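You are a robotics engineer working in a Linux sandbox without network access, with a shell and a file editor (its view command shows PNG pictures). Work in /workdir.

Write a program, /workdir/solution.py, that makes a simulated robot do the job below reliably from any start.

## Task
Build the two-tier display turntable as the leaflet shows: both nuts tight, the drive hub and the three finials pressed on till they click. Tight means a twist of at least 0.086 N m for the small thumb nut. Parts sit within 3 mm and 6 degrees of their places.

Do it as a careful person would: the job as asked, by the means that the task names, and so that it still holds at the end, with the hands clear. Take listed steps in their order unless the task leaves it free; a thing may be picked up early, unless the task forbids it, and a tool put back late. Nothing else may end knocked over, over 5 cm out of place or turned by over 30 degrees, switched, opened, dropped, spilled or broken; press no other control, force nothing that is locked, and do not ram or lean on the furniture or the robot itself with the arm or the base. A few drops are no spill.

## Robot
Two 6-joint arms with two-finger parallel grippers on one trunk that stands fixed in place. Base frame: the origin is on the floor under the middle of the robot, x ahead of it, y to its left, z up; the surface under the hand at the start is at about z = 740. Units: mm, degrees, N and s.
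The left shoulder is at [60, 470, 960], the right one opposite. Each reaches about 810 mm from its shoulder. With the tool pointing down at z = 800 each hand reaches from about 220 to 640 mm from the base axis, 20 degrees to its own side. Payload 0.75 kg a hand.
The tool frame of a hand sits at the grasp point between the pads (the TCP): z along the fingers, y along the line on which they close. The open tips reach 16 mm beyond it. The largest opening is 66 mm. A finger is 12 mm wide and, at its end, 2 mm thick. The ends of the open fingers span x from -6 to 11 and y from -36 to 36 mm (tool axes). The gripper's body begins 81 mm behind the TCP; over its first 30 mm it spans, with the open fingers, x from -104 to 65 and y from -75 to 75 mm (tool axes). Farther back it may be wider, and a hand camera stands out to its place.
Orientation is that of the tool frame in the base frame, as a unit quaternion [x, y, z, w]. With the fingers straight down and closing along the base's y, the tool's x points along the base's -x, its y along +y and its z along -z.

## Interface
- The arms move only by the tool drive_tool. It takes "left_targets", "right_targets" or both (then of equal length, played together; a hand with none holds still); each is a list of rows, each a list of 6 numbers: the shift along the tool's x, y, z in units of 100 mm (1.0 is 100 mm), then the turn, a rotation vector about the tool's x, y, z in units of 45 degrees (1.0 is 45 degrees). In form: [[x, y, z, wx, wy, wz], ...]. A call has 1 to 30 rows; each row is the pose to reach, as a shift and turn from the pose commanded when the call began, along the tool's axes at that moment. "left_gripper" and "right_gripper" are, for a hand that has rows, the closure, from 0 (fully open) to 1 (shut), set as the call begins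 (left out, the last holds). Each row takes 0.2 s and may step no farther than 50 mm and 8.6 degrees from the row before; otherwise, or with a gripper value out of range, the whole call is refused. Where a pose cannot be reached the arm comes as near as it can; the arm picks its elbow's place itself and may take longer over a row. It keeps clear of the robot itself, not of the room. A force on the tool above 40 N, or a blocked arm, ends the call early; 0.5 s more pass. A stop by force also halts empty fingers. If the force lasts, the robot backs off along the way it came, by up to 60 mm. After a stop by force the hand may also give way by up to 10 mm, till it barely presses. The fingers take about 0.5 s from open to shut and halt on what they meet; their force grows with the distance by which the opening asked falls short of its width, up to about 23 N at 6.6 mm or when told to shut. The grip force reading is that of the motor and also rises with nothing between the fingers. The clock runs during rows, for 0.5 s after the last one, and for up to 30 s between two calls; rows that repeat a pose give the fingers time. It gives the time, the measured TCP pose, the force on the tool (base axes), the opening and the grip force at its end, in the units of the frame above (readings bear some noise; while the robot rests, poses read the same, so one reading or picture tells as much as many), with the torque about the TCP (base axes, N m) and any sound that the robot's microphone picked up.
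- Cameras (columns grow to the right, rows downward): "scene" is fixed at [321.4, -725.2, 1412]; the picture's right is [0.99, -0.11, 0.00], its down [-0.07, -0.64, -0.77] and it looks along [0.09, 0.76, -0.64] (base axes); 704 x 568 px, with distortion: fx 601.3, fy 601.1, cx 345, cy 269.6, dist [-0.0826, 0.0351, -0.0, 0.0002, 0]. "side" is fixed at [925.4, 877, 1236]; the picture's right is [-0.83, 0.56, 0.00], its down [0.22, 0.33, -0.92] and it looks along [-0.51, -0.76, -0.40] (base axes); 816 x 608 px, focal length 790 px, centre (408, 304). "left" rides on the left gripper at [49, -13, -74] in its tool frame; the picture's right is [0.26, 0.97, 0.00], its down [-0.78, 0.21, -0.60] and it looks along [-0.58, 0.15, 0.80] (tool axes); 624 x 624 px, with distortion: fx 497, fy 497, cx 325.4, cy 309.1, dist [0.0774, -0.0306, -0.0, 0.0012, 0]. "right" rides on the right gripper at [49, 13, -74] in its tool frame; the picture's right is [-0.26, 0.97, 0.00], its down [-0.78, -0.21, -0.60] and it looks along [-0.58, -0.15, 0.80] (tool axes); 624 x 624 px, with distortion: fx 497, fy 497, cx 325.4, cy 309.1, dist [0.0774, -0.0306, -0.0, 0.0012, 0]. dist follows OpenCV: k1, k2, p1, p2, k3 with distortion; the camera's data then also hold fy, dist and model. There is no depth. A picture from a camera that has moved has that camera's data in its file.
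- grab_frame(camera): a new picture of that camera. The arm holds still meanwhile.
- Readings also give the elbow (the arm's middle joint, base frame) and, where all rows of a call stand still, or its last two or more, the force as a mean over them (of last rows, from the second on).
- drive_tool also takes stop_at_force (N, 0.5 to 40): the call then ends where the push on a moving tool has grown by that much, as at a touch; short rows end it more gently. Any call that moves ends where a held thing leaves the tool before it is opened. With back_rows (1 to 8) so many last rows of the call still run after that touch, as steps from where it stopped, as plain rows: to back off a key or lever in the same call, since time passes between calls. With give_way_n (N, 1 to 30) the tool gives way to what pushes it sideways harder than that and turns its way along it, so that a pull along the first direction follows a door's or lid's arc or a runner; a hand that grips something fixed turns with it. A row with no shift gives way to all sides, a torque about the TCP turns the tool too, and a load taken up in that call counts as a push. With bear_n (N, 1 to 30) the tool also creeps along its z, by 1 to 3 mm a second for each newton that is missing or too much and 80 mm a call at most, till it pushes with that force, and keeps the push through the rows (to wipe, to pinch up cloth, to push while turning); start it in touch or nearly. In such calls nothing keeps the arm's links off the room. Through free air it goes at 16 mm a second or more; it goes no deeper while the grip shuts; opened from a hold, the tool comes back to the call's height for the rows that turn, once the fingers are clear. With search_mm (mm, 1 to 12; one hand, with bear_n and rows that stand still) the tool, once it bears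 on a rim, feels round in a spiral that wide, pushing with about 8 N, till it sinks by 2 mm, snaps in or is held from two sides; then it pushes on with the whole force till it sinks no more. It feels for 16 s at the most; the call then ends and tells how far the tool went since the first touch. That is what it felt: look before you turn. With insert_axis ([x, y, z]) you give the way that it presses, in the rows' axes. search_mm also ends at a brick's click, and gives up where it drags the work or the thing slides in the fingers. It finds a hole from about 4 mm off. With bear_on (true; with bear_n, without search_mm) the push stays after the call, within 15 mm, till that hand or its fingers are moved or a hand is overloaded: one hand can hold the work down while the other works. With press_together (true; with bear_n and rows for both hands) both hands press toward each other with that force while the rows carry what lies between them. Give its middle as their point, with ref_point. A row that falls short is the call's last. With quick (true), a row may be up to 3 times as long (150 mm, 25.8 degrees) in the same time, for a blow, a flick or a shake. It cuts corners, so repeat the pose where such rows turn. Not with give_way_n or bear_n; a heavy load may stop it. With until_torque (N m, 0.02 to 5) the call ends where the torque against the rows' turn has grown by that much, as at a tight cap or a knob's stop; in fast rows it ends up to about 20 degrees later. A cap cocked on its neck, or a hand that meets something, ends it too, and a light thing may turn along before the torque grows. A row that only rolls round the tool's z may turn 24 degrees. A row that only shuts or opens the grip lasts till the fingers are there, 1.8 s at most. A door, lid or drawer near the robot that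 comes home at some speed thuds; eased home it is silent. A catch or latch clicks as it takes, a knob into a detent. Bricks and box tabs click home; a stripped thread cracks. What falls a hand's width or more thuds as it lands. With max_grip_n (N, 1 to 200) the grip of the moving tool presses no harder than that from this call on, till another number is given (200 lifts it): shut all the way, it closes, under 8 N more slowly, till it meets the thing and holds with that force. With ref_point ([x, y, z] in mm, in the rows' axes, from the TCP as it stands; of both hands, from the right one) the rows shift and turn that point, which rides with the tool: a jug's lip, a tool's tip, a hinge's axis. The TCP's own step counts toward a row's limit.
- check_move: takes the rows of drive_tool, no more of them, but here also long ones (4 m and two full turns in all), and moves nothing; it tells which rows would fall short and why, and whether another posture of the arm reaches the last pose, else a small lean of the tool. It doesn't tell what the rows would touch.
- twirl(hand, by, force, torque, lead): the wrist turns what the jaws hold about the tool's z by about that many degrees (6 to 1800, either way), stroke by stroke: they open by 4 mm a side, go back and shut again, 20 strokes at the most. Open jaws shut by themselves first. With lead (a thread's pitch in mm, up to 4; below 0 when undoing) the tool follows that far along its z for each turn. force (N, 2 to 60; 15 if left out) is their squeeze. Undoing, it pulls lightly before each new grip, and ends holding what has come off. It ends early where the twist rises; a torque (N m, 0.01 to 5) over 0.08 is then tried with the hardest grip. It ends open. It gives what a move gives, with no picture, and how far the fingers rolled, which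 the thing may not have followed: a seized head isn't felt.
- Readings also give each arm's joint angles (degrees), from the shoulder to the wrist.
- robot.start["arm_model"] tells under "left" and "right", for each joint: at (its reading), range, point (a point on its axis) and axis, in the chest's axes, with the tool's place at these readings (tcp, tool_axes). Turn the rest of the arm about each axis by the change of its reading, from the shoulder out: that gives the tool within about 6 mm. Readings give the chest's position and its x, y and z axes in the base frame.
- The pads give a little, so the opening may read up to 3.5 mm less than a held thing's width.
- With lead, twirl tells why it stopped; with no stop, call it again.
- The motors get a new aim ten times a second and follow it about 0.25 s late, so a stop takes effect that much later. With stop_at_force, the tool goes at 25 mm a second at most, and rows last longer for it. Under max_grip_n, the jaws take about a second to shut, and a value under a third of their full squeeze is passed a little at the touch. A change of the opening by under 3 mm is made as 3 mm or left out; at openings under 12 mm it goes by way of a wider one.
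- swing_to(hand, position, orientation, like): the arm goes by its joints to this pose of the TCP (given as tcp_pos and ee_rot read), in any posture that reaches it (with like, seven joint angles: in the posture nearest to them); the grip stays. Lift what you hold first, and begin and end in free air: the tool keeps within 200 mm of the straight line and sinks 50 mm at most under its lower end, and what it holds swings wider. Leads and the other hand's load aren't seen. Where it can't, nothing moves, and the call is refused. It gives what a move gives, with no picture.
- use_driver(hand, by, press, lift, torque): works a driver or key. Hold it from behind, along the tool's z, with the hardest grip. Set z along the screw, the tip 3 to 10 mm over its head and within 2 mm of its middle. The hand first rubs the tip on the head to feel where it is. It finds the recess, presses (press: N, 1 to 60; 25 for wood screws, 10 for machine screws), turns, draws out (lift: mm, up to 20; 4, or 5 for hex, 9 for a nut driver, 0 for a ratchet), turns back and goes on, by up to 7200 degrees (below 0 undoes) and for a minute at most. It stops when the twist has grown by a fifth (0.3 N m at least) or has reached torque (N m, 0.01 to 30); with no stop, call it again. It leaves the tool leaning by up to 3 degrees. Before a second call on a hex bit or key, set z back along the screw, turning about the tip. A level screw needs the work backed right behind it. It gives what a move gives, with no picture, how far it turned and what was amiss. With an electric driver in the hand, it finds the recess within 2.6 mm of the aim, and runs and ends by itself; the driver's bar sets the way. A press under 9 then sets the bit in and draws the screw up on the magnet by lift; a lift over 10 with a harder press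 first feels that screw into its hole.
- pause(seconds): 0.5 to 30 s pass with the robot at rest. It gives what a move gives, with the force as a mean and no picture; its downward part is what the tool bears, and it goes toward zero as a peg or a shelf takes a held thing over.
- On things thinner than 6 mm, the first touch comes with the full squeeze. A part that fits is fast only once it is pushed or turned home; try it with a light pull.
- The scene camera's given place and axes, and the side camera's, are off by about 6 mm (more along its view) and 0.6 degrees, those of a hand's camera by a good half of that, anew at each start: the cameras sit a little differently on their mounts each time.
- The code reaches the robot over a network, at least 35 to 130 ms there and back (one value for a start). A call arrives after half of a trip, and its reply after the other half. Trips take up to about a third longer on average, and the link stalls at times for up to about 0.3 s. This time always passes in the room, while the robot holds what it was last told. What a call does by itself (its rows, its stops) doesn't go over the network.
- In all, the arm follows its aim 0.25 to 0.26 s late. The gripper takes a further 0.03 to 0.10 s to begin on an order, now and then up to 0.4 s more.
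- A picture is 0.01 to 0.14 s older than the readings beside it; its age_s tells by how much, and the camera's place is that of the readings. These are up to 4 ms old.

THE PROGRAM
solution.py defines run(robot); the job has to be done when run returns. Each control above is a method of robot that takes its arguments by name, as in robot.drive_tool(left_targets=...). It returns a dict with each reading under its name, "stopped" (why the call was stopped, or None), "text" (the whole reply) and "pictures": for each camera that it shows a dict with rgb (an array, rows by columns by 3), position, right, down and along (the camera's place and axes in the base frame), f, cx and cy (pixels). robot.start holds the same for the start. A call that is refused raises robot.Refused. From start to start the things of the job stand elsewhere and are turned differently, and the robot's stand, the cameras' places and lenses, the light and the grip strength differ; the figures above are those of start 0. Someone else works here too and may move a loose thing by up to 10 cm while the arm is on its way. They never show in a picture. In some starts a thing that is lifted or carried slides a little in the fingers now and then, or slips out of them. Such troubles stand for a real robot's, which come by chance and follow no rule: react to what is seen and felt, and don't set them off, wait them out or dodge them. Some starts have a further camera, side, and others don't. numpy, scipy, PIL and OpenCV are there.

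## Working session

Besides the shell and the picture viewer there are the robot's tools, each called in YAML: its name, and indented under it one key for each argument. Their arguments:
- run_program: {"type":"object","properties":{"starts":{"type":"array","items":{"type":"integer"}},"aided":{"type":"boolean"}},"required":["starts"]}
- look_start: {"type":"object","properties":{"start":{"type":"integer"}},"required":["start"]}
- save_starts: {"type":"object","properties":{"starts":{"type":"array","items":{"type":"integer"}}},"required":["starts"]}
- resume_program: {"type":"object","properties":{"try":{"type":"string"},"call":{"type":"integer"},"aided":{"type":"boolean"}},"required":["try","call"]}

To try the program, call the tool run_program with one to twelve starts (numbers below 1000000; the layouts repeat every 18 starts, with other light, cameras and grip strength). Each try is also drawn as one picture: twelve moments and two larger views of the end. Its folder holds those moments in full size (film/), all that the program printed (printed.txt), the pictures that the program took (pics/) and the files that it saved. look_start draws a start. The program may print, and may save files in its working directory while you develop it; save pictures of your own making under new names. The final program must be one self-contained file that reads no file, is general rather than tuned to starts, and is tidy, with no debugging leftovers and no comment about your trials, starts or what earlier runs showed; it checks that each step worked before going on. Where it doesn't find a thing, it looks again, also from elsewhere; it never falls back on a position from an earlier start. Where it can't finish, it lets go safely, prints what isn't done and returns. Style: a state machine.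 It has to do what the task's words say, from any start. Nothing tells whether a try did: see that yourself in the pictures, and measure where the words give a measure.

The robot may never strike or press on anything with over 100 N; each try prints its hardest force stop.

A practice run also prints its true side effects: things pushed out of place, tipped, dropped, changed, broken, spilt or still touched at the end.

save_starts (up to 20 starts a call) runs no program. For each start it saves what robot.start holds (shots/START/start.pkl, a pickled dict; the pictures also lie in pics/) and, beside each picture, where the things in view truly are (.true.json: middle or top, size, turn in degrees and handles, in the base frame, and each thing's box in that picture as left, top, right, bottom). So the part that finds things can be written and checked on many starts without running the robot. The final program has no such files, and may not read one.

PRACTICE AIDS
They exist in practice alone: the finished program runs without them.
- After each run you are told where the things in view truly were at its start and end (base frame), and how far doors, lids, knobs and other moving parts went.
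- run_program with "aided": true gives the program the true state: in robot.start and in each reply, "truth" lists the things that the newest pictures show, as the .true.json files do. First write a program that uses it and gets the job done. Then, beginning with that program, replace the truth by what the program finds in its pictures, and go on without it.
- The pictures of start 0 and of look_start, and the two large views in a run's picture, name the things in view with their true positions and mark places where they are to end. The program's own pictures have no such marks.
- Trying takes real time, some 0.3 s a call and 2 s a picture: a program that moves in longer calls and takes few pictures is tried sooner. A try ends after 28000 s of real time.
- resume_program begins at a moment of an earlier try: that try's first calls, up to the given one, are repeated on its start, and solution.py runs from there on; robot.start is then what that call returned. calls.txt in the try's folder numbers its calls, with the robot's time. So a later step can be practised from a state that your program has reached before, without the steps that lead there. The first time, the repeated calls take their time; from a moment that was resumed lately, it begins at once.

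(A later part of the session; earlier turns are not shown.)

run_program:
  starts: [116,117,118,119,120,121,122,123]

```text
start 116: the program ran to its end; ended at 1349 s after 1081 calls; force stops 0; side effects: none; picture: runs/060_start116/film.png
truly, at the start (base frame, mm): green gear motor middle [590.0, 114.0, 767.0], turned -90.0 degrees; roller bracket middle [619.0, 384.0, 766.0], turned 107.0 degrees; orange roller middle [365.0, 135.0, 762.0], turned -170.0 degrees; roller bracket middle [364.0, 335.0, 766.0], turned 81.0 degrees; orange roller middle [365.0, 77.0, 762.0], turned -170.0 degrees; roller bracket middle [372.0, 516.0, 766.0], turned -170.0 degrees; orange roller middle [365.0, 19.0, 762.0], turned -170.0 degrees; roller bracket middle [352.0, 573.0, 766.0], turned -54.0 degrees; orange roller middle [365.0, -39.0, 762.0], turned -170.0 degrees; black platter middle [499.0, 676.0, 765.0], turned 98.0 degrees; pillar middle [505.0, 140.0, 788.0], turned -90.0 degrees; pillar middle [505.0, 90.0, 788.0], turned -90.0 degrees; pillar middle [505.0, 40.0, 788.0], turned -90.0 degrees; white upper tier middle [595.0, -20.0, 771.0], turned -90.0 degrees; small thumb nut middle [297.0, 305.0, 755.0], turned -16.0 degrees; small thumb nut middle [366.0, 178.0, 755.0], turned -127.0 degrees
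truly, at the end (base frame, mm): green gear motor middle [488.0, 264.0, 779.0], turned -90.0 degrees; roller bracket middle [441.0, 338.0, 778.0], turned 135.0 degrees; orange roller middle [538.0, 337.0, 791.0], turned 136.0 degrees; roller bracket middle [537.0, 241.0, 778.0], turned 135.0 degrees; orange roller middle [440.0, 241.0, 791.0], turned 128.0 degrees; roller bracket middle [440.0, 241.0, 778.0], turned -135.0 degrees; orange roller middle [442.0, 338.0, 791.0], turned 63.0 degrees; roller bracket middle [537.0, 337.0, 778.0], turned -135.0 degrees; orange roller middle [538.0, 241.0, 791.0], turned 71.0 degrees; black platter middle [489.0, 289.0, 813.0], turned 0.0 degrees; pillar middle [444.0, 262.0, 848.0], turned -74.0 degrees; pillar middle [534.0, 263.0, 848.0], turned -70.0 degrees; pillar middle [489.0, 341.0, 848.0], turned -62.0 degrees; white upper tier middle [489.0, 288.0, 883.0], turned 0.0 degrees; small thumb nut middle [460.0, 276.0, 787.0], turned -15.0 degrees; small thumb nut middle [517.0, 275.0, 787.0], turned -128.0 degrees
Done: all parts are in place, both nuts withstood 0.092 N m, and 4 parts clicked.

start 117: the program ran to its end; ended at 1606 s after 1297 calls; force stops 0; side effects: none; picture: runs/060_start117/film.png
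truly, at the start (base frame, mm): green gear motor middle [571.0, -35.0, 767.0], turned -166.0 degrees; roller bracket middle [339.0, 443.0, 766.0], turned -4.0 degrees; orange roller middle [365.0, -15.0, 762.0], turned 166.0 degrees; roller bracket middle [627.0, 282.0, 766.0], turned 150.0 degrees; orange roller middle [365.0, -73.0, 762.0], turned 166.0 degrees; roller bracket middle [324.0, 488.0, 766.0], turned 87.0 degrees; orange roller middle [365.0, -131.0, 762.0], turned 166.0 degrees; roller bracket middle [306.0, 384.0, 766.0], turned -95.0 degrees; orange roller middle [365.0, -189.0, 762.0], turned 166.0 degrees; black platter middle [519.0, 467.0, 768.0], turned -92.0 degrees; pillar middle [505.0, -10.0, 788.0], turned -90.0 degrees; pillar middle [505.0, -60.0, 788.0], turned -90.0 degrees; pillar middle [505.0, -110.0, 788.0], turned -90.0 degrees; white upper tier middle [595.0, -170.0, 771.0], turned -90.0 degrees; small thumb nut middle [320.0, -224.0, 755.0], turned -101.0 degrees; small thumb nut middle [481.0, -221.0, 755.0], turned 21.0 degrees
truly, at the end (base frame, mm): green gear motor middle [490.0, 115.0, 779.0], turned -90.0 degrees; roller bracket middle [442.0, 188.0, 778.0], turned -45.0 degrees; orange roller middle [538.0, 188.0, 791.0], turned 130.0 degrees; roller bracket middle [538.0, 92.0, 778.0], turned 135.0 degrees; orange roller middle [443.0, 188.0, 791.0], turned -135.0 degrees; roller bracket middle [442.0, 92.0, 778.0], turned 44.0 degrees; orange roller middle [539.0, 92.0, 791.0], turned -135.0 degrees; roller bracket middle [538.0, 188.0, 778.0], turned -136.0 degrees; orange roller middle [442.0, 93.0, 791.0], turned 134.0 degrees; black platter middle [491.0, 140.0, 813.0], turned -121.0 degrees; pillar middle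 [492.0, 192.0, 848.0], turned -74.0 degrees; pillar middle [536.0, 113.0, 848.0], turned -89.0 degrees; pillar middle [446.0, 115.0, 848.0], turned -48.0 degrees; white upper tier middle [492.0, 140.0, 883.0], turned -1.0 degrees; small thumb nut middle [461.0, 126.0, 787.0], turned 75.0 degrees; small thumb nut middle [519.0, 126.0, 787.0], turned 7.0 degrees
Done: all parts are in place, both nuts withstood 0.092 N m, and 4 parts clicked.

start 118: the program ran to its end; ended at 2228 s after 1630 calls; force stops 0; side effects: none; picture: runs/060_start118/film.png
truly, at the start (base frame, mm): green gear motor middle [618.0, -157.0, 767.0], turned -173.0 degrees; roller bracket middle [367.0, 336.0, 766.0], turned 125.0 degrees; orange roller middle [365.0, -165.0, 762.0], turned 173.0 degrees; roller bracket middle [479.0, 364.0, 766.0], turned 119.0 degrees; orange roller middle [365.0, -223.0, 762.0], turned 173.0 degrees; roller bracket middle [551.0, 118.0, 766.0], turned 107.0 degrees; orange roller middle [365.0, -281.0, 762.0], turned 173.0 degrees; roller bracket middle [410.0, 390.0, 766.0], turned -123.0 degrees; orange roller middle [365.0, -339.0, 762.0], turned 173.0 degrees; black platter middle [530.0, 235.0, 771.0], turned -90.0 degrees; pillar middle [505.0, -160.0, 788.0], turned -90.0 degrees; pillar middle [505.0, -210.0, 788.0], turned -90.0 degrees; pillar middle [505.0, -260.0, 788.0], turned -90.0 degrees; white upper tier middle [595.0, -320.0, 771.0], turned -90.0 degrees; small thumb nut middle [367.0, -12.0, 755.0], turned -119.0 degrees; small thumb nut middle [611.0, -59.0, 755.0], turned 69.0 degrees
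truly, at the end (base frame, mm): green gear motor middle [490.0, -34.0, 779.0], turned -91.0 degrees; roller bracket middle [539.0, -57.0, 778.0], turned -45.0 degrees; orange roller middle [442.0, -56.0, 791.0], turned 134.0 degrees; roller bracket middle [442.0, -56.0, 778.0], turned 45.0 degrees; orange roller middle [538.0, -56.0, 791.0], turned 45.0 degrees; roller bracket middle [539.0, 39.0, 778.0], turned 45.0 degrees; orange roller middle [443.0, 39.0, 791.0], turned 45.0 degrees; roller bracket middle [443.0, 39.0, 778.0], turned 135.0 degrees; orange roller middle [540.0, 39.0, 791.0], turned -45.0 degrees; black platter middle [491.0, -8.0, 813.0], turned -121.0 degrees; pillar middle [491.0, 44.0, 848.0], turned -89.0 degrees; pillar middle [535.0, -34.0, 848.0], turned -76.0 degrees; pillar middle [445.0, -33.0, 848.0], turned -75.0 degrees; white upper tier middle [491.0, -8.0, 883.0], turned -1.0 degrees; small thumb nut middle [461.0, -23.0, 787.0], turned -144.0 degrees; small thumb nut middle [519.0, -23.0, 787.0], turned -4.0 degrees
screw was cut short: stopped in row 7 (right hand): the held thing left the tool; the commanded pose is now the measured one
Done: all parts are in place, both nuts withstood 0.092 N m, and 4 parts clicked.

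start 119: the program ran to its end; ended at 1490 s after 1147 calls; force stops 0; side effects: none; picture: runs/060_start119/film.png
truly, at the start (base frame, mm): green gear motor middle [443.0, -176.0, 767.0], turned 128.0 degrees; roller bracket middle [495.0, 315.0, 766.0], turned -16.0 degrees; orange roller middle [365.0, 35.0, 762.0], turned 92.0 degrees; roller bracket middle [298.0, 567.0, 766.0], turned -35.0 degrees; orange roller middle [365.0, -23.0, 762.0], turned 92.0 degrees; roller bracket middle [368.0, 293.0, 766.0], turned -16.0 degrees; orange roller middle [365.0, -81.0, 762.0], turned 92.0 degrees; roller bracket middle [421.0, 345.0, 766.0], turned -161.0 degrees; orange roller middle [365.0, -139.0, 762.0], turned 92.0 degrees; black platter middle [519.0, 541.0, 767.0], turned 151.0 degrees; pillar middle [505.0, 40.0, 788.0], turned -90.0 degrees; pillar middle [505.0, -10.0, 788.0], turned -90.0 degrees; pillar middle [505.0, -60.0, 788.0], turned -90.0 degrees; white upper tier middle [595.0, -120.0, 771.0], turned -90.0 degrees; small thumb nut middle [289.0, -130.0, 755.0], turned -171.0 degrees; small thumb nut middle [447.0, 14.0, 755.0], turned -96.0 degrees
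truly, at the end (base frame, mm): green gear motor middle [490.0, 164.0, 779.0], turned -90.0 degrees; roller bracket middle [538.0, 237.0, 778.0], turned 45.0 degrees; orange roller middle [442.0, 141.0, 791.0], turned 134.0 degrees; roller bracket middle [442.0, 141.0, 778.0], turned -135.0 degrees; orange roller middle [539.0, 238.0, 791.0], turned -45.0 degrees; roller bracket middle [538.0, 141.0, 778.0], turned 135.0 degrees; orange roller middle [539.0, 141.0, 791.0], turned -135.0 degrees; roller bracket middle [442.0, 238.0, 778.0], turned 135.0 degrees; orange roller middle [442.0, 238.0, 791.0], turned 45.0 degrees; black platter middle [491.0, 190.0, 813.0], turned 120.0 degrees; pillar middle [446.0, 164.0, 848.0], turned -78.0 degrees; pillar middle [491.0, 242.0, 848.0], turned -74.0 degrees; pillar middle [536.0, 164.0, 848.0], turned -60.0 degrees; white upper tier middle [491.0, 190.0, 883.0], turned 0.0 degrees; small thumb nut middle [519.0, 176.0, 787.0], turned 133.0 degrees; small thumb nut middle [461.0, 176.0, 787.0], turned -93.0 degrees
Done: all parts are in place, both nuts withstood 0.092 N m, and 4 parts clicked.

start 120: the program ran to its end; ended at 1540 s after 1174 calls; force stops 0; side effects: none; picture: runs/060_start120/film.png
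truly, at the start (base frame, mm): green gear motor middle [530.0, -254.0, 764.0], turned 9.0 degrees; roller bracket middle [361.0, 131.0, 766.0], turned -31.0 degrees; orange roller middle [365.0, 35.0, 762.0], turned 170.0 degrees; roller bracket middle [385.0, 360.0, 766.0], turned 101.0 degrees; orange roller middle [365.0, -23.0, 762.0], turned 170.0 degrees; roller bracket middle [324.0, 421.0, 766.0], turned 123.0 degrees; orange roller middle [365.0, -81.0, 762.0], turned 170.0 degrees; roller bracket middle [516.0, 329.0, 766.0], turned -91.0 degrees; orange roller middle [365.0, -139.0, 762.0], turned 170.0 degrees; black platter middle [527.0, 544.0, 766.0], turned -19.0 degrees; pillar middle [505.0, 40.0, 788.0], turned -90.0 degrees; pillar middle [505.0, -10.0, 788.0], turned -90.0 degrees; pillar middle [505.0, -60.0, 788.0], turned -90.0 degrees; white upper tier middle [595.0, -120.0, 771.0], turned -90.0 degrees; small thumb nut middle [579.0, 41.0, 755.0], turned -40.0 degrees; small thumb nut middle [659.0, 168.0, 755.0], turned -170.0 degrees
truly, at the end (base frame, mm): green gear motor middle [489.0, 166.0, 779.0], turned -90.0 degrees; roller bracket middle [442.0, 142.0, 778.0], turned 45.0 degrees; orange roller middle [442.0, 142.0, 791.0], turned 127.0 degrees; roller bracket middle [538.0, 238.0, 778.0], turned 45.0 degrees; orange roller middle [539.0, 239.0, 791.0], turned -45.0 degrees; roller bracket middle [442.0, 239.0, 778.0], turned 135.0 degrees; orange roller middle [538.0, 141.0, 791.0], turned -138.0 degrees; roller bracket middle [538.0, 142.0, 778.0], turned -45.0 degrees; orange roller middle [442.0, 238.0, 791.0], turned -141.0 degrees; black platter middle [491.0, 191.0, 813.0], turned -121.0 degrees; pillar middle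 [445.0, 166.0, 848.0], turned -88.0 degrees; pillar middle [491.0, 243.0, 848.0], turned -76.0 degrees; pillar middle [535.0, 164.0, 848.0], turned -89.0 degrees; white upper tier middle [491.0, 191.0, 883.0], turned -1.0 degrees; small thumb nut middle [461.0, 176.0, 787.0], turned -168.0 degrees; small thumb nut middle [518.0, 176.0, 787.0], turned 98.0 degrees
Done: all parts are in place, both nuts withstood 0.092 N m, and 4 parts clicked.

start 121: the program ran to its end; ended at 1595 s after 1275 calls; force stops 0; side effects: none; picture: runs/060_start121/film.png
truly, at the start (base frame, mm): green gear motor middle [612.0, 81.0, 767.0], turned -90.0 degrees; roller bracket middle [377.0, 301.0, 766.0], turned -170.0 degrees; orange roller middle [415.0, 85.0, 762.0], turned 175.0 degrees; roller bracket middle [648.0, 400.0, 766.0], turned -172.0 degrees; orange roller middle [415.0, 27.0, 762.0], turned 175.0 degrees; roller bracket middle [377.0, 237.0, 766.0], turned -121.0 degrees; orange roller middle [415.0, -31.0, 762.0], turned 175.0 degrees; roller bracket middle [369.0, 379.0, 766.0], turned -21.0 degrees; orange roller middle [415.0, -89.0, 762.0], turned 175.0 degrees; black platter middle [573.0, 604.0, 766.0], turned 127.0 degrees; pillar middle [555.0, 90.0, 788.0], turned -90.0 degrees; pillar middle [555.0, 40.0, 788.0], turned -90.0 degrees; pillar middle [555.0, -10.0, 788.0], turned -90.0 degrees; white upper tier middle [645.0, -70.0, 771.0], turned -90.0 degrees; small thumb nut middle [699.0, 301.0, 755.0], turned 156.0 degrees; small thumb nut middle [558.0, -187.0, 755.0], turned 54.0 degrees
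truly, at the end (base frame, mm): green gear motor middle [541.0, 215.0, 779.0], turned -90.0 degrees; roller bracket middle [492.0, 192.0, 778.0], turned -135.0 degrees; orange roller middle [589.0, 288.0, 791.0], turned -50.0 degrees; roller bracket middle [588.0, 192.0, 778.0], turned -45.0 degrees; orange roller middle [493.0, 288.0, 791.0], turned 46.0 degrees; roller bracket middle [589.0, 288.0, 778.0], turned -135.0 degrees; orange roller middle [589.0, 192.0, 791.0], turned 50.0 degrees; roller bracket middle [492.0, 288.0, 778.0], turned -45.0 degrees; orange roller middle [493.0, 193.0, 791.0], turned 135.0 degrees; black platter middle [542.0, 240.0, 813.0], turned 122.0 degrees; pillar middle [498.0, 212.0, 848.0], turned 101.0 degrees; pillar middle [540.0, 292.0, 848.0], turned -72.0 degrees; pillar middle [588.0, 216.0, 848.0], turned -86.0 degrees; white upper tier middle [542.0, 240.0, 883.0], turned 2.0 degrees; small thumb nut middle [511.0, 226.0, 787.0], turned -138.0 degrees; small thumb nut middle [569.0, 226.0, 787.0], turned -31.0 degrees
Done: all parts are in place, both nuts withstood 0.092 N m, and 4 parts clicked.

start 122: the program ran to its end; ended at 1139 s after 643 calls; force stops 0; side effects: none; picture: runs/060_start122/film.png
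truly, at the start (base frame, mm): green gear motor middle [650.0, 128.0, 767.0], turned 127.0 degrees; roller bracket middle [439.0, 139.0, 766.0], turned -97.0 degrees; orange roller middle [365.0, 135.0, 762.0], turned 166.0 degrees; roller bracket middle [660.0, 382.0, 766.0], turned 75.0 degrees; orange roller middle [365.0, 77.0, 762.0], turned 166.0 degrees; roller bracket middle [311.0, 672.0, 766.0], turned 171.0 degrees; orange roller middle [365.0, 19.0, 762.0], turned 166.0 degrees; roller bracket middle [313.0, 582.0, 766.0], turned -64.0 degrees; orange roller middle [365.0, -39.0, 762.0], turned 166.0 degrees; black platter middle [550.0, 535.0, 771.0], turned -94.0 degrees; pillar middle [505.0, 140.0, 788.0], turned -90.0 degrees; pillar middle [505.0, 90.0, 788.0], turned -90.0 degrees; pillar middle [505.0, 40.0, 788.0], turned -90.0 degrees; white upper tier middle [595.0, -20.0, 771.0], turned -90.0 degrees; small thumb nut middle [292.0, 153.0, 755.0], turned 102.0 degrees; small thumb nut middle [331.0, 116.0, 755.0], turned 176.0 degrees
truly, at the end (base frame, mm): green gear motor middle [536.0, 306.0, 787.0], turned 3.0 degrees; roller bracket middle [439.0, 139.0, 766.0], turned -97.0 degrees; orange roller middle [365.0, 135.0, 762.0], turned 166.0 degrees; roller bracket middle [660.0, 382.0, 766.0], turned 75.0 degrees; orange roller middle [365.0, 77.0, 762.0], turned 166.0 degrees; roller bracket middle [311.0, 672.0, 766.0], turned 171.0 degrees; orange roller middle [365.0, 19.0, 762.0], turned 166.0 degrees; roller bracket middle [313.0, 582.0, 766.0], turned -64.0 degrees; orange roller middle [365.0, -39.0, 762.0], turned 166.0 degrees; black platter middle [550.0, 535.0, 771.0], turned -94.0 degrees; pillar middle [505.0,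 140.0, 788.0], turned -90.0 degrees; pillar middle [505.0, 90.0, 788.0], turned -90.0 degrees; pillar middle [505.0, 40.0, 788.0], turned -90.0 degrees; white upper tier middle [595.0, -20.0, 771.0], turned -90.0 degrees; small thumb nut middle [292.0, 153.0, 755.0], turned 102.0 degrees; small thumb nut middle [331.0, 116.0, 755.0], turned 176.0 degrees
Not done: 1 of 1 motor parts are not in place and fast.
Not done: 2 of 2 nut parts are not in place and fast.
Not done: 1 of 1 hub parts are not in place and fast.
Not done: 4 of 4 bracket parts are not in place and fast.
Not done: 4 of 4 roller parts are not in place and fast.
Not done: 1 of 1 platter parts are not in place and fast.
Not done: 3 of 3 pillar parts are not in place and fast.
Not done: 1 of 1 tier parts are not in place and fast.
Not done: 3 of 3 finial parts are not in place and fast.

start 123: the program ran to its end; ended at 1586 s after 1282 calls; force stops 0; side effects: none; picture: runs/060_start123/film.png
truly, at the start (base frame, mm): green gear motor middle [648.0, 285.0, 767.0], turned 76.0 degrees; roller bracket middle [620.0, 201.0, 766.0], turned 159.0 degrees; orange roller middle [365.0, 35.0, 762.0], turned 177.0 degrees; roller bracket middle [477.0, 570.0, 766.0], turned -96.0 degrees; orange roller middle [365.0, -23.0, 762.0], turned 177.0 degrees; roller bracket middle [353.0, 254.0, 766.0], turned 11.0 degrees; orange roller middle [365.0, -81.0, 762.0], turned 177.0 degrees; roller bracket middle [288.0, 488.0, 766.0], turned -96.0 degrees; orange roller middle [365.0, -139.0, 762.0], turned 177.0 degrees; black platter middle [530.0, 435.0, 771.0], turned -90.0 degrees; pillar middle [505.0, 40.0, 788.0], turned -90.0 degrees; pillar middle [505.0, -10.0, 788.0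], turned -90.0 degrees; pillar middle [505.0, -60.0, 788.0], turned -90.0 degrees; white upper tier middle [595.0, -120.0, 771.0], turned -90.0 degrees; small thumb nut middle [641.0, 151.0, 755.0], turned -70.0 degrees; small thumb nut middle [376.0, -177.0, 755.0], turned 77.0 degrees
truly, at the end (base frame, mm): green gear motor middle [489.0, 165.0, 779.0], turned -91.0 degrees; roller bracket middle [538.0, 141.0, 778.0], turned 134.0 degrees; orange roller middle [441.0, 142.0, 791.0], turned 134.0 degrees; roller bracket middle [441.0, 142.0, 778.0], turned -136.0 degrees; orange roller middle [539.0, 238.0, 791.0], turned -45.0 degrees; roller bracket middle [538.0, 238.0, 778.0], turned 45.0 degrees; orange roller middle [537.0, 142.0, 791.0], turned -136.0 degrees; roller bracket middle [442.0, 238.0, 778.0], turned -46.0 degrees; orange roller middle [442.0, 237.0, 791.0], turned 44.0 degrees; black platter middle [490.0, 190.0, 813.0], turned -121.0 degrees; pillar middle [445.0, 165.0, 848.0], turned -79.0 degrees; pillar middle [491.0, 242.0, 848.0], turned -72.0 degrees; pillar middle [535.0, 163.0, 848.0], turned -77.0 degrees; white upper tier middle [490.0, 190.0, 883.0], turned -1.0 degrees; small thumb nut middle [461.0, 176.0, 787.0], turned -9.0 degrees; small thumb nut middle [518.0, 176.0, 787.0], turned 97.0 degrees
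Done: all parts are in place, both nuts withstood 0.092 N m, and 4 parts clicked.
```

```bash
cd /workdir && ls runs/060_start122 && ls runs/060_start122/pics | wc -l && cat runs/060_start122/printed.txt | tail -30 && wc -l src/* && cmp solution.py bak/solution_059.py
```

```text
calls.txt
film
film.png
pics
printed.txt
solution.py
530
Not done: 1 of 1 motor parts are not in place and fast.
Not done: 2 of 2 nut parts are not in place and fast.
Not done: 1 of 1 hub parts are not in place and fast.
Not done: 4 of 4 bracket parts are not in place and fast.
Not done: 4 of 4 roller parts are not in place and fast.
Not done: 1 of 1 platter parts are not in place and fast.
Not done: 3 of 3 pillar parts are not in place and fast.
Not done: 1 of 1 tier parts are not in place and fast.
Not done: 3 of 3 finial parts are not in place and fast.
      6 src/HEAD.txt
      0 src/__pycache__
    113 src/a_geom.py
    150 src/b_shape.py
    283 src/c_view.py
    289 src/d_parts.py
     72 src/devlog.py
     73 src/e_chain.py
    276 src/f_arm.py
    183 src/g_world.py
    198 src/h_find.py
    178 src/i_spot.py
    283 src/j_scene.py
    233 src/k_plan.py
    101 src/l_work.py
    471 src/m_job.py
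   2909 totalwc: src/__pycache__: Is a directory
```

```bash
cd /workdir && ls runs/060_start122/film; head -c 1500 runs/060_start122/calls.txt; ls runs/060_start122/pics | tail -50
```

```text
00_0s.png
01_41s.png
02_68s.png
03_131s.png
04_196s.png
05_285s.png
06_354s.png
07_496s.png
08_695s.png
09_905s.png
10_1005s.png
11_1139s.png
1 0.8 s swing_to
2 3.7 s drive_tool
3 4.5 s swing_to
4 7.9 s drive_tool
5 10.1 s drive_tool
6 10.2 s grab_frame
7 12.7 s drive_tool
8 12.8 s grab_frame
9 15.7 s drive_tool
10 15.8 s grab_frame
11 18.6 s drive_tool
12 18.7 s grab_frame
13 21.4 s drive_tool
14 21.5 s grab_frame
15 24.4 s drive_tool
16 24.5 s grab_frame
17 28.1 s drive_tool
18 30.1 s drive_tool
19 30.2 s grab_frame
20 32.7 s drive_tool
21 32.8 s grab_frame
22 35.7 s drive_tool
23 35.8 s grab_frame
24 38.5 s drive_tool
25 38.5 s grab_frame
26 41.4 s drive_tool
27 41.5 s grab_frame
28 44.0 s drive_tool
29 44.1 s grab_frame
30 49.5 s drive_tool
31 49.6 s grab_frame
32 51.7 s drive_tool
33 51.8 s grab_frame
34 53.8 s drive_tool
35 53.9 s grab_frame
36 56.4 s drive_tool
37 56.5 s grab_frame
38 59.1 s drive_tool
39 59.2 s grab_frame
40 63.0 s drive_tool
41 63.1 s grab_frame
42 66.2 s drive_tool
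43 66.3 s grab_frame
44 68.3 s drive_tool
45 68.4 s grab_frame
46 72.3 s drive_tool
47 75.2 s drive_tool
48 75.3 s grab_frame
49 79.3 s drive_tool
50 79.4 s grab_frame
51 82.5 s drive_tool
52 82.6 s grab_frame
53 85.8 s drive_tool
54 85.9 s grab_frame
55 89.8 s drive_tool
56 89.9 s grab_frame
57 96.5 s drive_tool
58 98.3 s drive_tool
59 98.4 s grab_frame
60 101.7 s drive_tool
61 101.8 s grab_frame
62 105.8 s drive_tool
63 105.9 s grab_frame
64 131.1 s drive_tool
65 131.2 s grab_frame
66 137.2 s drive_tool
67 137.3 s grab_frame
68 140.6 s drive_tool
69 140.7 s grab_frame
70 145.9 s drive_tool
71 146.0 s grab_frame
72 151.8 s dri644_left.json
644_left.png
646_left.json
646_left.png
648_left.json
648_left.png
650_left.json
650_left.png
652_left.json
652_left.png
654_left.json
654_left.png
656_left.json
656_left.png
659_left.json
659_left.png
661_left.json
661_left.png
663_left.json
663_left.png
665_left.json
665_left.png
667_left.json
667_left.png
669_left.json
669_left.png
671_left.json
671_left.png
673_left.json
673_left.png
675_left.json
675_left.png
677_left.json
677_left.png
679_left.json
679_left.png
681_left.json
681_left.png
683_left.json
683_left.png
685_left.json
685_left.png
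687_left.json
687_left.png
689_left.json
689_left.png
692_left.json
692_left.png
695_left.json
695_left.png
```

View /workdir/runs/060_start122/film.png

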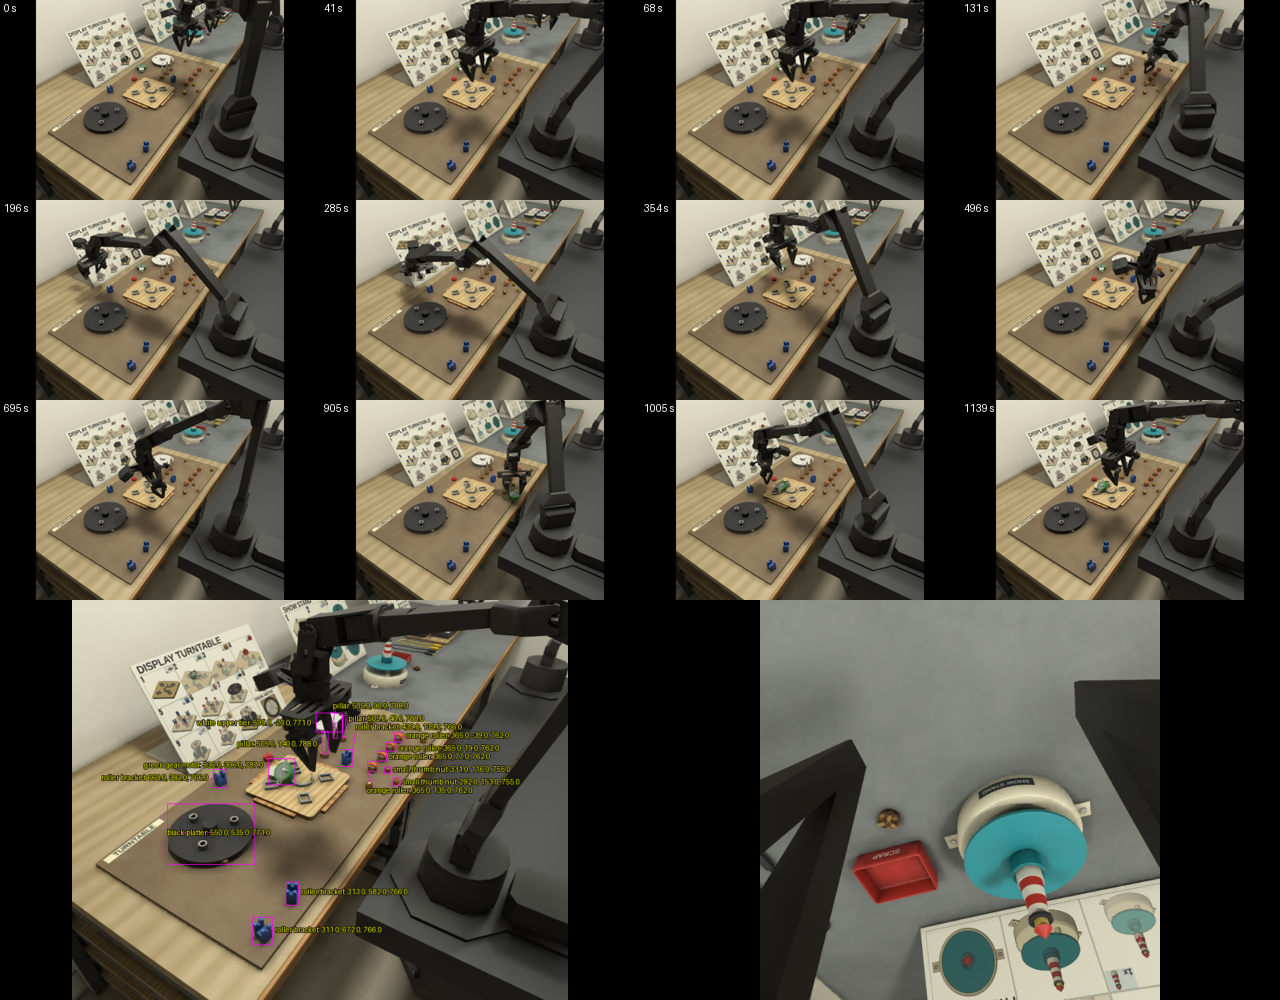

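```bash
cd /workdir && cat src/m_job.py
```

```text
from l_work import *  # dev

# ---------------------------------------------------------------------------
# The job, as a state machine
# ---------------------------------------------------------------------------

PATIENCE = 24
# Torques on a nut in N m, and the strokes of one grip that tighten it, as an angle and the torque that ends them.
SNUG, TIGHT, FIRM = 0.055, 0.092, 0.145
TIGHTEN = [(28, TIGHT), (28, FIRM), (28, FIRM)]
NUT_GRIP, PITCH = np.array([0.8, 0.0, 13.5]), 0.7
# For pressing a part: the height of a point on its axis, how far from that the finger tips stay, and their opening.
PRESSES = {HUB: (14.64, 0.0, 0), FINIAL: (10.0, 8.45, 6)}
GRIP_PRESS, TIP_PRESS = 20, 31
# Parts that can be knocked out of their slots until another kind of part covers them.
COVERS = {MOTOR: NUT, HUB: PLATTER, BRACKET: PLATTER, ROLLER: PLATTER, PILLAR: TIER, TIER: FINIAL, FINIAL: None}


def press_way(slot):
    """Which way to press. On a finial it leans toward the middle of the tier, so that the platter does not tip."""
    inward = unit((slot.parent.pose - slot.pose)[:3, 3] * [1, 1, 0])
    return 0.1 * (slot.kind is FINIAL) * inward - UP


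class Job(Workplace):
    """Each state is a method that returns the next state, or None at the end."""

    def __init__(self, robot):
        super().__init__(robot)
        self.views, self.doubted, self.move, self.thing, self.hint = [], [], None, None, None
        self.progress, self.fruitless, self.searched, self.unsure = 0, 0, False, False

    @property
    def clicks(self):
        """How many parts were heard to click home, less those heard to pop loose."""
        return sum(arm.clicks for arm in self.arms)

    def survey(self):
        """Looks over the table, and finds where each camera sits from the fingers."""
        for arm in self.arms:
            self.park(arm)
        for arm in self.arms:
            views = list(self.sweep_table(arm, shift(*polar(4 * self.fruitless, 25 * self.fruitless))))
            arm.listed_mount = median_pose([view.listed_mount for view in views])
            arm.mount = arm.finger_mount = fit_fingers(arm, views)
            self.views += [arm.register(view) for view in views]
        return self.calibrate

    def calibrate(self):
        """Finds the errors of the arms from views of the base and the upper tier."""
        found = [find_large(self.views, kind) for kind in (BASE, TIER)]
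        if not all(found):
            return self.choose
        base, tier = landmarks = [Thing(kind, fit.pose) for kind, (_, fit) in zip((BASE, TIER), found)]
        for arm in self.arms[::-1]:
            self.views += self.circle_landmarks(arm, landmarks)
        for reach in (90, 12):
            sightings = sight_landmarks(self.views, landmarks, reach)
            for arm in self.arms:
                arm.balance = mat_balance([sighting for sighting in sightings if sighting[0].arm is arm])
            adjust(self.arms, landmarks, sightings)
            for view in self.views:
                view.arm.register(view)
        base.slot = Slot(BASE, None, base.pose, 0)
        self.scene.things, self.scene.ground = [base, tier], Ground(base.pose)
        return self.take_stock

    def take_stock(self):
        self.scene.scan(self.views, self.views, True)
        self.views = []
        return self.choose

    def choose(self):
        """Takes up the first step of the leaflet that is not done."""
        checkpoint(self)  # dev
        progress = sum(bool(thing.slot) + thing.fast for thing in self.scene.things)
        self.fruitless = 0 if progress > self.progress else self.fruitless + 1
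        self.move, self.progress = None, max(progress, self.progress)
        if not self.fruitless:
            self.scene.failures.clear()
        if self.fruitless > PATIENCE:
            return self.finish
        if not self.scene.things:
            self.fruitless += PATIENCE // 3
            return self.survey
        if any([arm.has_heard('pop') for arm in self.arms]):
            print('A pressed part has popped loose, and is pressed again.')
            self.unsure = True
            for thing in self.scene.placed(FINIAL if self.scene.placed(PLATTER) else HUB):
                thing.fast = False
        if self.unsure:
            return self.inspect
        if self.doubted:
            return self.check
        self.thing = next((thing for thing in self.scene.things if thing.vague), None)
        if self.thing:
            return self.examine
        if self.scene.missing() and not self.searched:
            return self.search
        for kind, *_ in STEPS:
            if kind in self.skip: continue  # dev
            self.thing = next((thing for thing in self.scene.placed(kind) if not thing.fast), None)
            if self.thing:
                return self.screw if kind is NUT else self.press
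            slots, loose = self.scene.open_slots(kind), self.scene.loose(kind)
            if slots and not loose:
                self.fruitless += PATIENCE // 2
                return self.search
            if slots:
                careful, bold = Planner(self.scene, self.arms, False), Planner(self.scene, self.arms, True)
                self.move = careful.look_ahead(kind) or careful.advance(loose, slots) or bold.advance(loose, slots)
                if self.move is None:
                    log('NO PLAN', kind.name)  # dev
                    self.fruitless += PATIENCE // 4
                    self.thing = loose[self.fruitless % len(loose)]
                    return self.examine
                return self.preview if kind in (HUB, PLATTER, TIER) and self.move.slot.final else self.approach
        return self.finish
    skip = ()  # dev

    def lose(self, thing):
        """Takes a part as missing, to be looked for near where it last was."""
        log('LOSE', thing.kind.name, thing.centre.round())  # dev
        self.scene.forget(thing)
        self.doubted = [other for other in self.doubted if other in self.scene.things]
        self.hint, self.searched = thing.centre, False
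        self.unsure |= thing.slot is not None

    def search(self):
        """Looks for the missing parts."""
        for series in self.search_rounds(self.hint):
            views = []
            for view in series:
                views.append(view)
                self.scene.scan([view], views, False)
                if not self.scene.missing():
                    break
            if self.scene.missing() and views:
                self.scene.scan(views, views, True)
            if not self.scene.missing():
                break
        self.hint, self.searched = None, True
        return self.choose

    def examine(self):
        """Looks closely, from several sides, at a part that lies oddly, showed faintly, or could not be taken."""
        thing, self.thing.vague = self.thing, False
        views = list(self.views_of(thing, False))
        if thing.kind in (PLATTER, TIER):
            seen = any([self.scene.relocate(view, thing) for view in views])
        else:
            seen = self.scene.study(views, thing)
        if not seen:
            self.scene.phantoms.append(thing.centre)
            self.lose(thing)
        return self.choose

    def preview(self):
        """Looks at a slot from where the hand will be, as the part in the hand will hide it."""
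        move, parent = self.move, self.move.slot.parent
        goal = best_goal(move.arm, move, inv(move.grasp.pose), self.scene.heights(move.thing))
        if goal is not None:
            self.travel(move.arm, shift(z=move.slot.entry + 20) @ goal @ move.grasp.pose, FULL_OPENING)
            view = move.arm.look()
            self.scene.anchor(view, parent)
            if parent.kind is not PLATTER:
                self.scene.verify(view, parent)
        return self.approach

    def approach(self):
        """Hovers over the part and comes down to it, looking whether it still lies as planned."""
        move, arm, thing = self.move, self.move.arm, self.move.thing
        opening = widest_opening(self.scene.heights(thing), move.tool, move.grasp.width)
        self.travel(arm, move.tool @ shift(z=-HOVER), opening)
        along = move.tool[:3, 2]
        above = min(apply(move.tool, TIP) @ along - (apply(thing.pose, thing.kind.shape.corners) @ along).min() + 5, 24)
        for stops in ((HOVER - 10, above), ()):
            expected = thing.pose
            seen = self.scene.relocate(arm.look(), thing)
            distance, angle = thing.kind.miss(thing.pose, expected)
            if not seen:
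                self.scene.phantoms.append(thing.centre)
                self.scene.failures.append((arm, move.tool))
                self.lose(thing)
            if not seen or distance > 5 or angle > 8:
                arm.step(move.tool @ shift(z=-HOVER))
                return self.choose
            move.tool, move.origin.offset = thing.pose @ inv(expected) @ move.tool, thing.pose
            if stops or distance > 1.2:
                arm.approach(move.tool, TIP, along, stops or (above,), 1.2)
        return self.grip

    def grip(self):
        """Shuts the fingers on the part and draws it out of where it lies."""
        move, arm, thing = self.move, self.move.arm, self.move.thing
        along = move.tool[:3, 2]
        if all(arm.creep(move.tool, TIP, along, 8) > 2.5 for _ in range(2)):
            return self.drop_grasp
        log('grip at', np.round(arm.error(move.tool, TIP, along), 2))  # dev
        arm.jaws(0)
        log('gripped', arm.width, move.grasp.width)  # dev
        move.held = shift(y=-apply(inv(arm.pose) @ move.tool, TIP)[1]) @ inv(arm.pose) @ thing.pose
        if not move.holding:
            return self.drop_grasp
        arm.payload = thing.kind.mass
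        if thing.kind in SEATS and arm.creep(shift(z=14) @ arm.pose, move.point, UP, 3.5, 7.5) > 4:
            return self.drop_grasp
        arm.shift_by(25 * UP)
        return self.carry

    def drop_grasp(self):
        """Gives up a grasp that does not work, leaving the part where it lies."""
        log('DROP GRASP')  # dev
        self.scene.failures.append((self.move.arm, self.move.tool))
        self.move.thing.vague = True
        return self.withdraw

    def withdraw(self):
        """Opens the fingers and draws them back."""
        arm, move = self.active, self.move
        arm.payload = 0.0
        if move:
            move.held = None
            arm.relax()
            arm.jaws(widest_opening(self.scene.heights(move.thing), arm.pose, move.grasp.width))
        arm.shift_by(-arm.pose[:3, 2] * HOVER)
        return self.choose

    def carry(self):
        """Takes the held part to above its slot, or back where it came from if it won't go there."""
        move, arm, thing = self.move, self.move.arm, self.move.thing
        heights = self.scene.heights(thing)
        move.goal = best_goal(arm, move, move.held, heights) if move.tries < 4 else None
        if move.goal is None and move.slot is not move.origin:
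            log('PUT BACK', move.tries)  # dev
            move.slot, move.tries = move.origin, 0
            self.scene.failures.append((arm, move.tool))
            return self.carry
        if move.goal is None:
            thing.pose = shift(*(move.slot.pose - arm.pose @ move.held)[:2, 3]) @ arm.pose @ move.held
            move.goal = shift(z=self.scene.floor - thing.bottom) @ thing.pose
            move.slot.offset = move.goal
        self.travel(arm, shift(z=move.slot.entry + 16) @ move.target, carried=move)
        return self.aim

    def aim(self):
        """Looks at the held part and its slot, and lines them up."""
        move, arm, thing = self.move, self.move.arm, self.move.thing
        for stops in ((11, 5), (2,)):
            view, expected = arm.look(), move.held
            fit = fit_held(view, thing.kind, view.tool @ expected)
            if not move.holding:
                return self.recover
            if fit.score > 0.3:
                move.held = inv(view.tool) @ thing.kind.nearest(fit.pose, view.tool @ expected)
            log('held', round(fit.score, 2), to_twist(move.held @ inv(expected)))  # dev
            thing.pose = view.tool @ move.held
            adrift = self.scene.anchor(view, move.slot.parent, thing) is False
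            if adrift and move.slot.final and not self.scene.failures:
                move.tries, self.unsure = 4, True
                return self.carry
            move.goal = thing.kind.nearest(move.slot.pose, move.goal)
            cramped = move.slot.final and arm.room(shift(z=move.slot.entry) @ move.target) < -1
            if cramped or thing.kind.miss(move.held, expected)[1] > 6:
                move.tries += 0.5
                return self.carry
            tolerance = 0.7 if stops == (2,) and move.slot.entry else 2.5
            arm.approach(self.dithered(), move.point, -UP, move.slot.entry + np.array(stops), tolerance)
        return self.insert

    def dithered(self):
        """The target of the move; after the second try, a little to one side of it."""
        tries = self.move.tries
        return shift(*polar(0.9 * (tries >= 2), 100 * self.fruitless + 180 * tries)) @ self.move.target

    def insert(self):
        """Lowers the part into its slot, and lifts it again where it is held up."""
        move, arm, kind = self.move, self.move.arm, self.move.thing.kind
        rest, force = 4.5 * (kind is NUT and move.slot.final) - 0.8, 7.5 if move.slot.final else 2.5
        left = rest + arm.creep(shift(z=rest) @ self.dithered(), move.point, -UP, 3.5, force)
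        log('inserted', np.round(arm.error(move.target, move.point, -UP), 2))  # dev
        entered = left < move.slot.entry - 3
        if entered and kind in PRESSES:
            move.thing.fast = arm.press(move.target, move.point, press_way(move.slot), GRIP_PRESS)
            return self.release
        if left < move.slot.leeway or not move.slot.entry or move.tries >= (2 if entered else 5):
            return self.release
        log('BLOCKED', round(left, 1))  # dev
        show(arm.look(), [(kind.shape, arm.pose @ move.held)], 'blocked')  # dev
        move.tries += 1
        arm.creep(shift(z=move.slot.entry + 2) @ move.target, move.point, UP, 4, 7.5)
        arm.step(shift(z=move.slot.entry + 16) @ move.target)
        return self.aim if move.tries < 4 else self.carry

    def release(self):
        """Lets go of the part."""
        move, thing = self.move, self.move.thing
        thing.pose = move.arm.pose @ move.held
        if move.slot.final:
            thing.slot, thing.pose = move.slot, shift(*(move.slot.pose - thing.pose)[:2, 3]) @ thing.pose
            self.doubted.append(thing)
            self.unsure |= thing.kind in (ROLLER, PILLAR, FINIAL) and not self.scene.open_slots(thing.kind)
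        self.withdraw()
        return self.check if move.slot.final else self.choose

    def check(self):
        """Looks closely whether a part is in its slot. One that stands proud of it counts as loose again."""
        thing, seen = self.doubted[-1], None
        large = thing.kind in (PLATTER, TIER)
        for view in self.views_of(thing, self.move and not large):
            self.scene.anchor(view, thing.slot.parent, thing)
            expected = thing.pose
            if self.scene.gauge(view, thing, thing.slot) or large and self.scene.relocate(view, thing):
                if self.scene.seat(thing, thing.slot):
                    self.doubted.pop()
                    return self.choose
                seen, thing.pose = thing.pose, expected
        log('NOT SEATED', seen is not None)  # dev
        if seen is None or thing.kind in STANDS_PROUD or self.scene.bears(thing):
            self.lose(thing)
        else:
            thing.pose, thing.slot, thing.fast = seen, None, False
            self.doubted = [other for other in self.doubted if other.slot]
        return self.choose

    def inspect(self):
        """Looks over the build from several sides: it may have been pushed, or parts knocked out of it."""
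        scene, self.unsure = self.scene, False
        roots = scene.placed(BASE) + scene.placed(PLATTER)
        unseen = [thing for kind, cover in COVERS.items() if not scene.placed(cover) for thing in scene.placed(kind)]
        for view in self.look_around(np.mean([thing.centre for thing in unseen + roots], axis=0), 230, 3):
            if all([scene.anchor(view, root) for root in roots]):
                unseen = [thing for thing in unseen if not scene.verify(view, thing)]
                if not unseen:
                    break
        self.doubted += [thing for thing in unseen if thing not in self.doubted]
        return self.choose

    def views_of(self, thing, from_here):
        if from_here:
            yield self.active.look()
        yield from self.look_around(thing.centre, 130 + 1.2 * thing.kind.shape.radius, 3)

    def screw(self):
        """Runs a nut down its stud until it is seated and has withstood the twist in three more grips.

        Pads that slip roll off the nut sideways, so the hand grips anew when it has strayed. A hand that has to
        lean climbs off the nut unless it keeps to short strokes in which the pads lie flat on it.
        """
        nut, stalls = self.thing, 0
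        for roll, swing in ((-150, 300), (-25, 70)):
            arm, tool = stance(self.arms, nut.centre, NUT_GRIP, [roll], 24, self.scene.heights(nut))
            if tilt_of(tool) < 11:
                break
        self.travel(arm, tool @ shift(z=-HOVER), 26)
        for grips in range(6000 // swing):
            if grips % 3 == 0:
                view = arm.look()
                if not self.scene.anchor(view, nut.slot.parent, nut):
                    self.unsure = True
                    break
                if not grips:
                    self.scene.verify(view, nut)
            height = max(nut.pose[2, 3] - nut.slot.pose[2, 3], 0)
            nut.pose = shift(z=height) @ nut.slot.pose
            tool = shift(*(nut.centre - apply(tool, NUT_GRIP))) @ tool
            if not grips:
                arm.approach(tool, NUT_GRIP, tool[:3, 2], (HOVER - 10, 14), 1.2)
            arm.settle(tool, NUT_GRIP, 1.0)
            arm.jaws(0)
            if arm.width < 10:
                self.lose(nut)
                break
            start, gripped = arm.q[5], arm.pose
            stalled = [arm.twist(*stroke) for stroke in (TIGHTEN if stalls else [(swing, SNUG)])
                       if arm.error(gripped, NUT_GRIP, UP)[1] < 2]
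            stalls = stalls + 1 if any(stalled) else 0
            nut.pose = shift(z=-PITCH * abs(arm.q[5] - start) / 360) @ nut.pose
            log('stroke', grips, round(height, 2), stalls > 0, stalls, arm.width, round(abs(arm.q[5] - start)), ''.join('-S'[s] for s in stalled), arm.reply[arm.side + '_grip_force'])  # dev
            arm.jaws(24)
            if stalls == 4:
                return self.check_nut
            arm.roll(roll)
        return self.withdraw

    def check_nut(self):
        """Looks whether a nut that withstands the twist is down on the motor's ear."""
        nut, heights = self.thing, []
        self.withdraw()
        for view in self.views_of(nut, True):
            self.scene.anchor(view, nut.slot.parent, nut)
            if self.scene.gauge(view, nut, nut.slot):
                heights.append(nut.pose[2, 3] - nut.slot.pose[2, 3])
            if heights and min(heights) < 1.5:
                nut.pose, nut.fast = nut.slot.pose, True
                break
        return self.choose

    def press(self):
        """Presses a part home with the finger tips.

        One that is down and does not yield is home already if a click was heard that no other part accounts for.
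        """
        thing = self.thing
        height, reach, opening = PRESSES[thing.kind]
        tip, heights = TIP + reach * UP, self.scene.heights(thing)
        arm, tool = stance(self.arms, apply(thing.pose, height * UP), tip, [-90, 90], opening, heights)
        self.travel(arm, shift(z=30) @ tool, opening)
        view = arm.look()
        self.scene.anchor(view, thing.slot.parent, thing)
        if not self.scene.verify(view, thing):
            self.doubted.append(thing)
            return self.choose
        tool = shift(*(apply(thing.pose, height * UP) - apply(tool, tip))) @ tool
        arm.approach(tool, tip, -UP, (20, 9, 3), 0.7)
        arm.creep(shift(z=-1.5) @ tool, tip, -UP, 3)
        down = (thing.pose - thing.slot.pose)[2, 3] < 0.8 and self.fruitless > 0
        spare_click = self.clicks > sum(other.fast for other in self.scene.things if other.kind in PRESSES)
        thing.fast = arm.press(tool, tip, press_way(thing.slot), TIP_PRESS) or down and spare_click
        self.unsure = not thing.fast
        arm.relax()
        arm.shift_by(30 * UP)
        self.doubted.append(thing)
        return self.choose

    def recover(self):
        """Goes on after a move was cut short or a part was lost."""
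        arm, move = self.active, self.move
        log('RECOVER')  # dev
        self.fruitless, self.unsure = self.fruitless + 1, True
        if self.fruitless > 1.5 * PATIENCE:
            return self.report
        if arm is None:
            return self.choose
        arm.relax()
        if move is None or move.held is None:
            return self.drop_grasp if move else self.withdraw
        arm.jaws(0)
        move.thing.pose = arm.pose @ move.held
        if not move.holding:
            self.lose(move.thing)
            return self.withdraw
        if norm((move.thing.pose - move.origin.pose)[:3, 3]) < 8 or move.slot is move.origin and move.tries >= 2:
            return self.drop_grasp
        move.tries += 1
        arm.shift_by(15 * UP)
        return self.carry

    def finish(self):
        """Takes the hands clear of the work."""
        if self.active:
            self.park(self.active)
        return self.report

    def report(self):
        left = {kind: kind.count - sum(thing.fast for thing in self.scene.all(kind)) for kind, *_ in STEPS}
        for kind in filter(left.get, left):
            print(f'Not done: {left[kind]} of {kind.count} {kind.name} parts are not in place and fast.')
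        if not any(left.values()):
            print(f'Done: all parts are in place, both nuts withstood {TIGHT} N m, and {self.clicks} parts clicked.')


def run(robot):
    job = Job(robot)
    state = job.survey
    while state:
        try:
            state = state()
        except (Stopped, robot.Refused, ValueError, cv2.error) as trouble:
            print(f'{state.__name__} was cut short: {trouble}')
            state = job.recover
```

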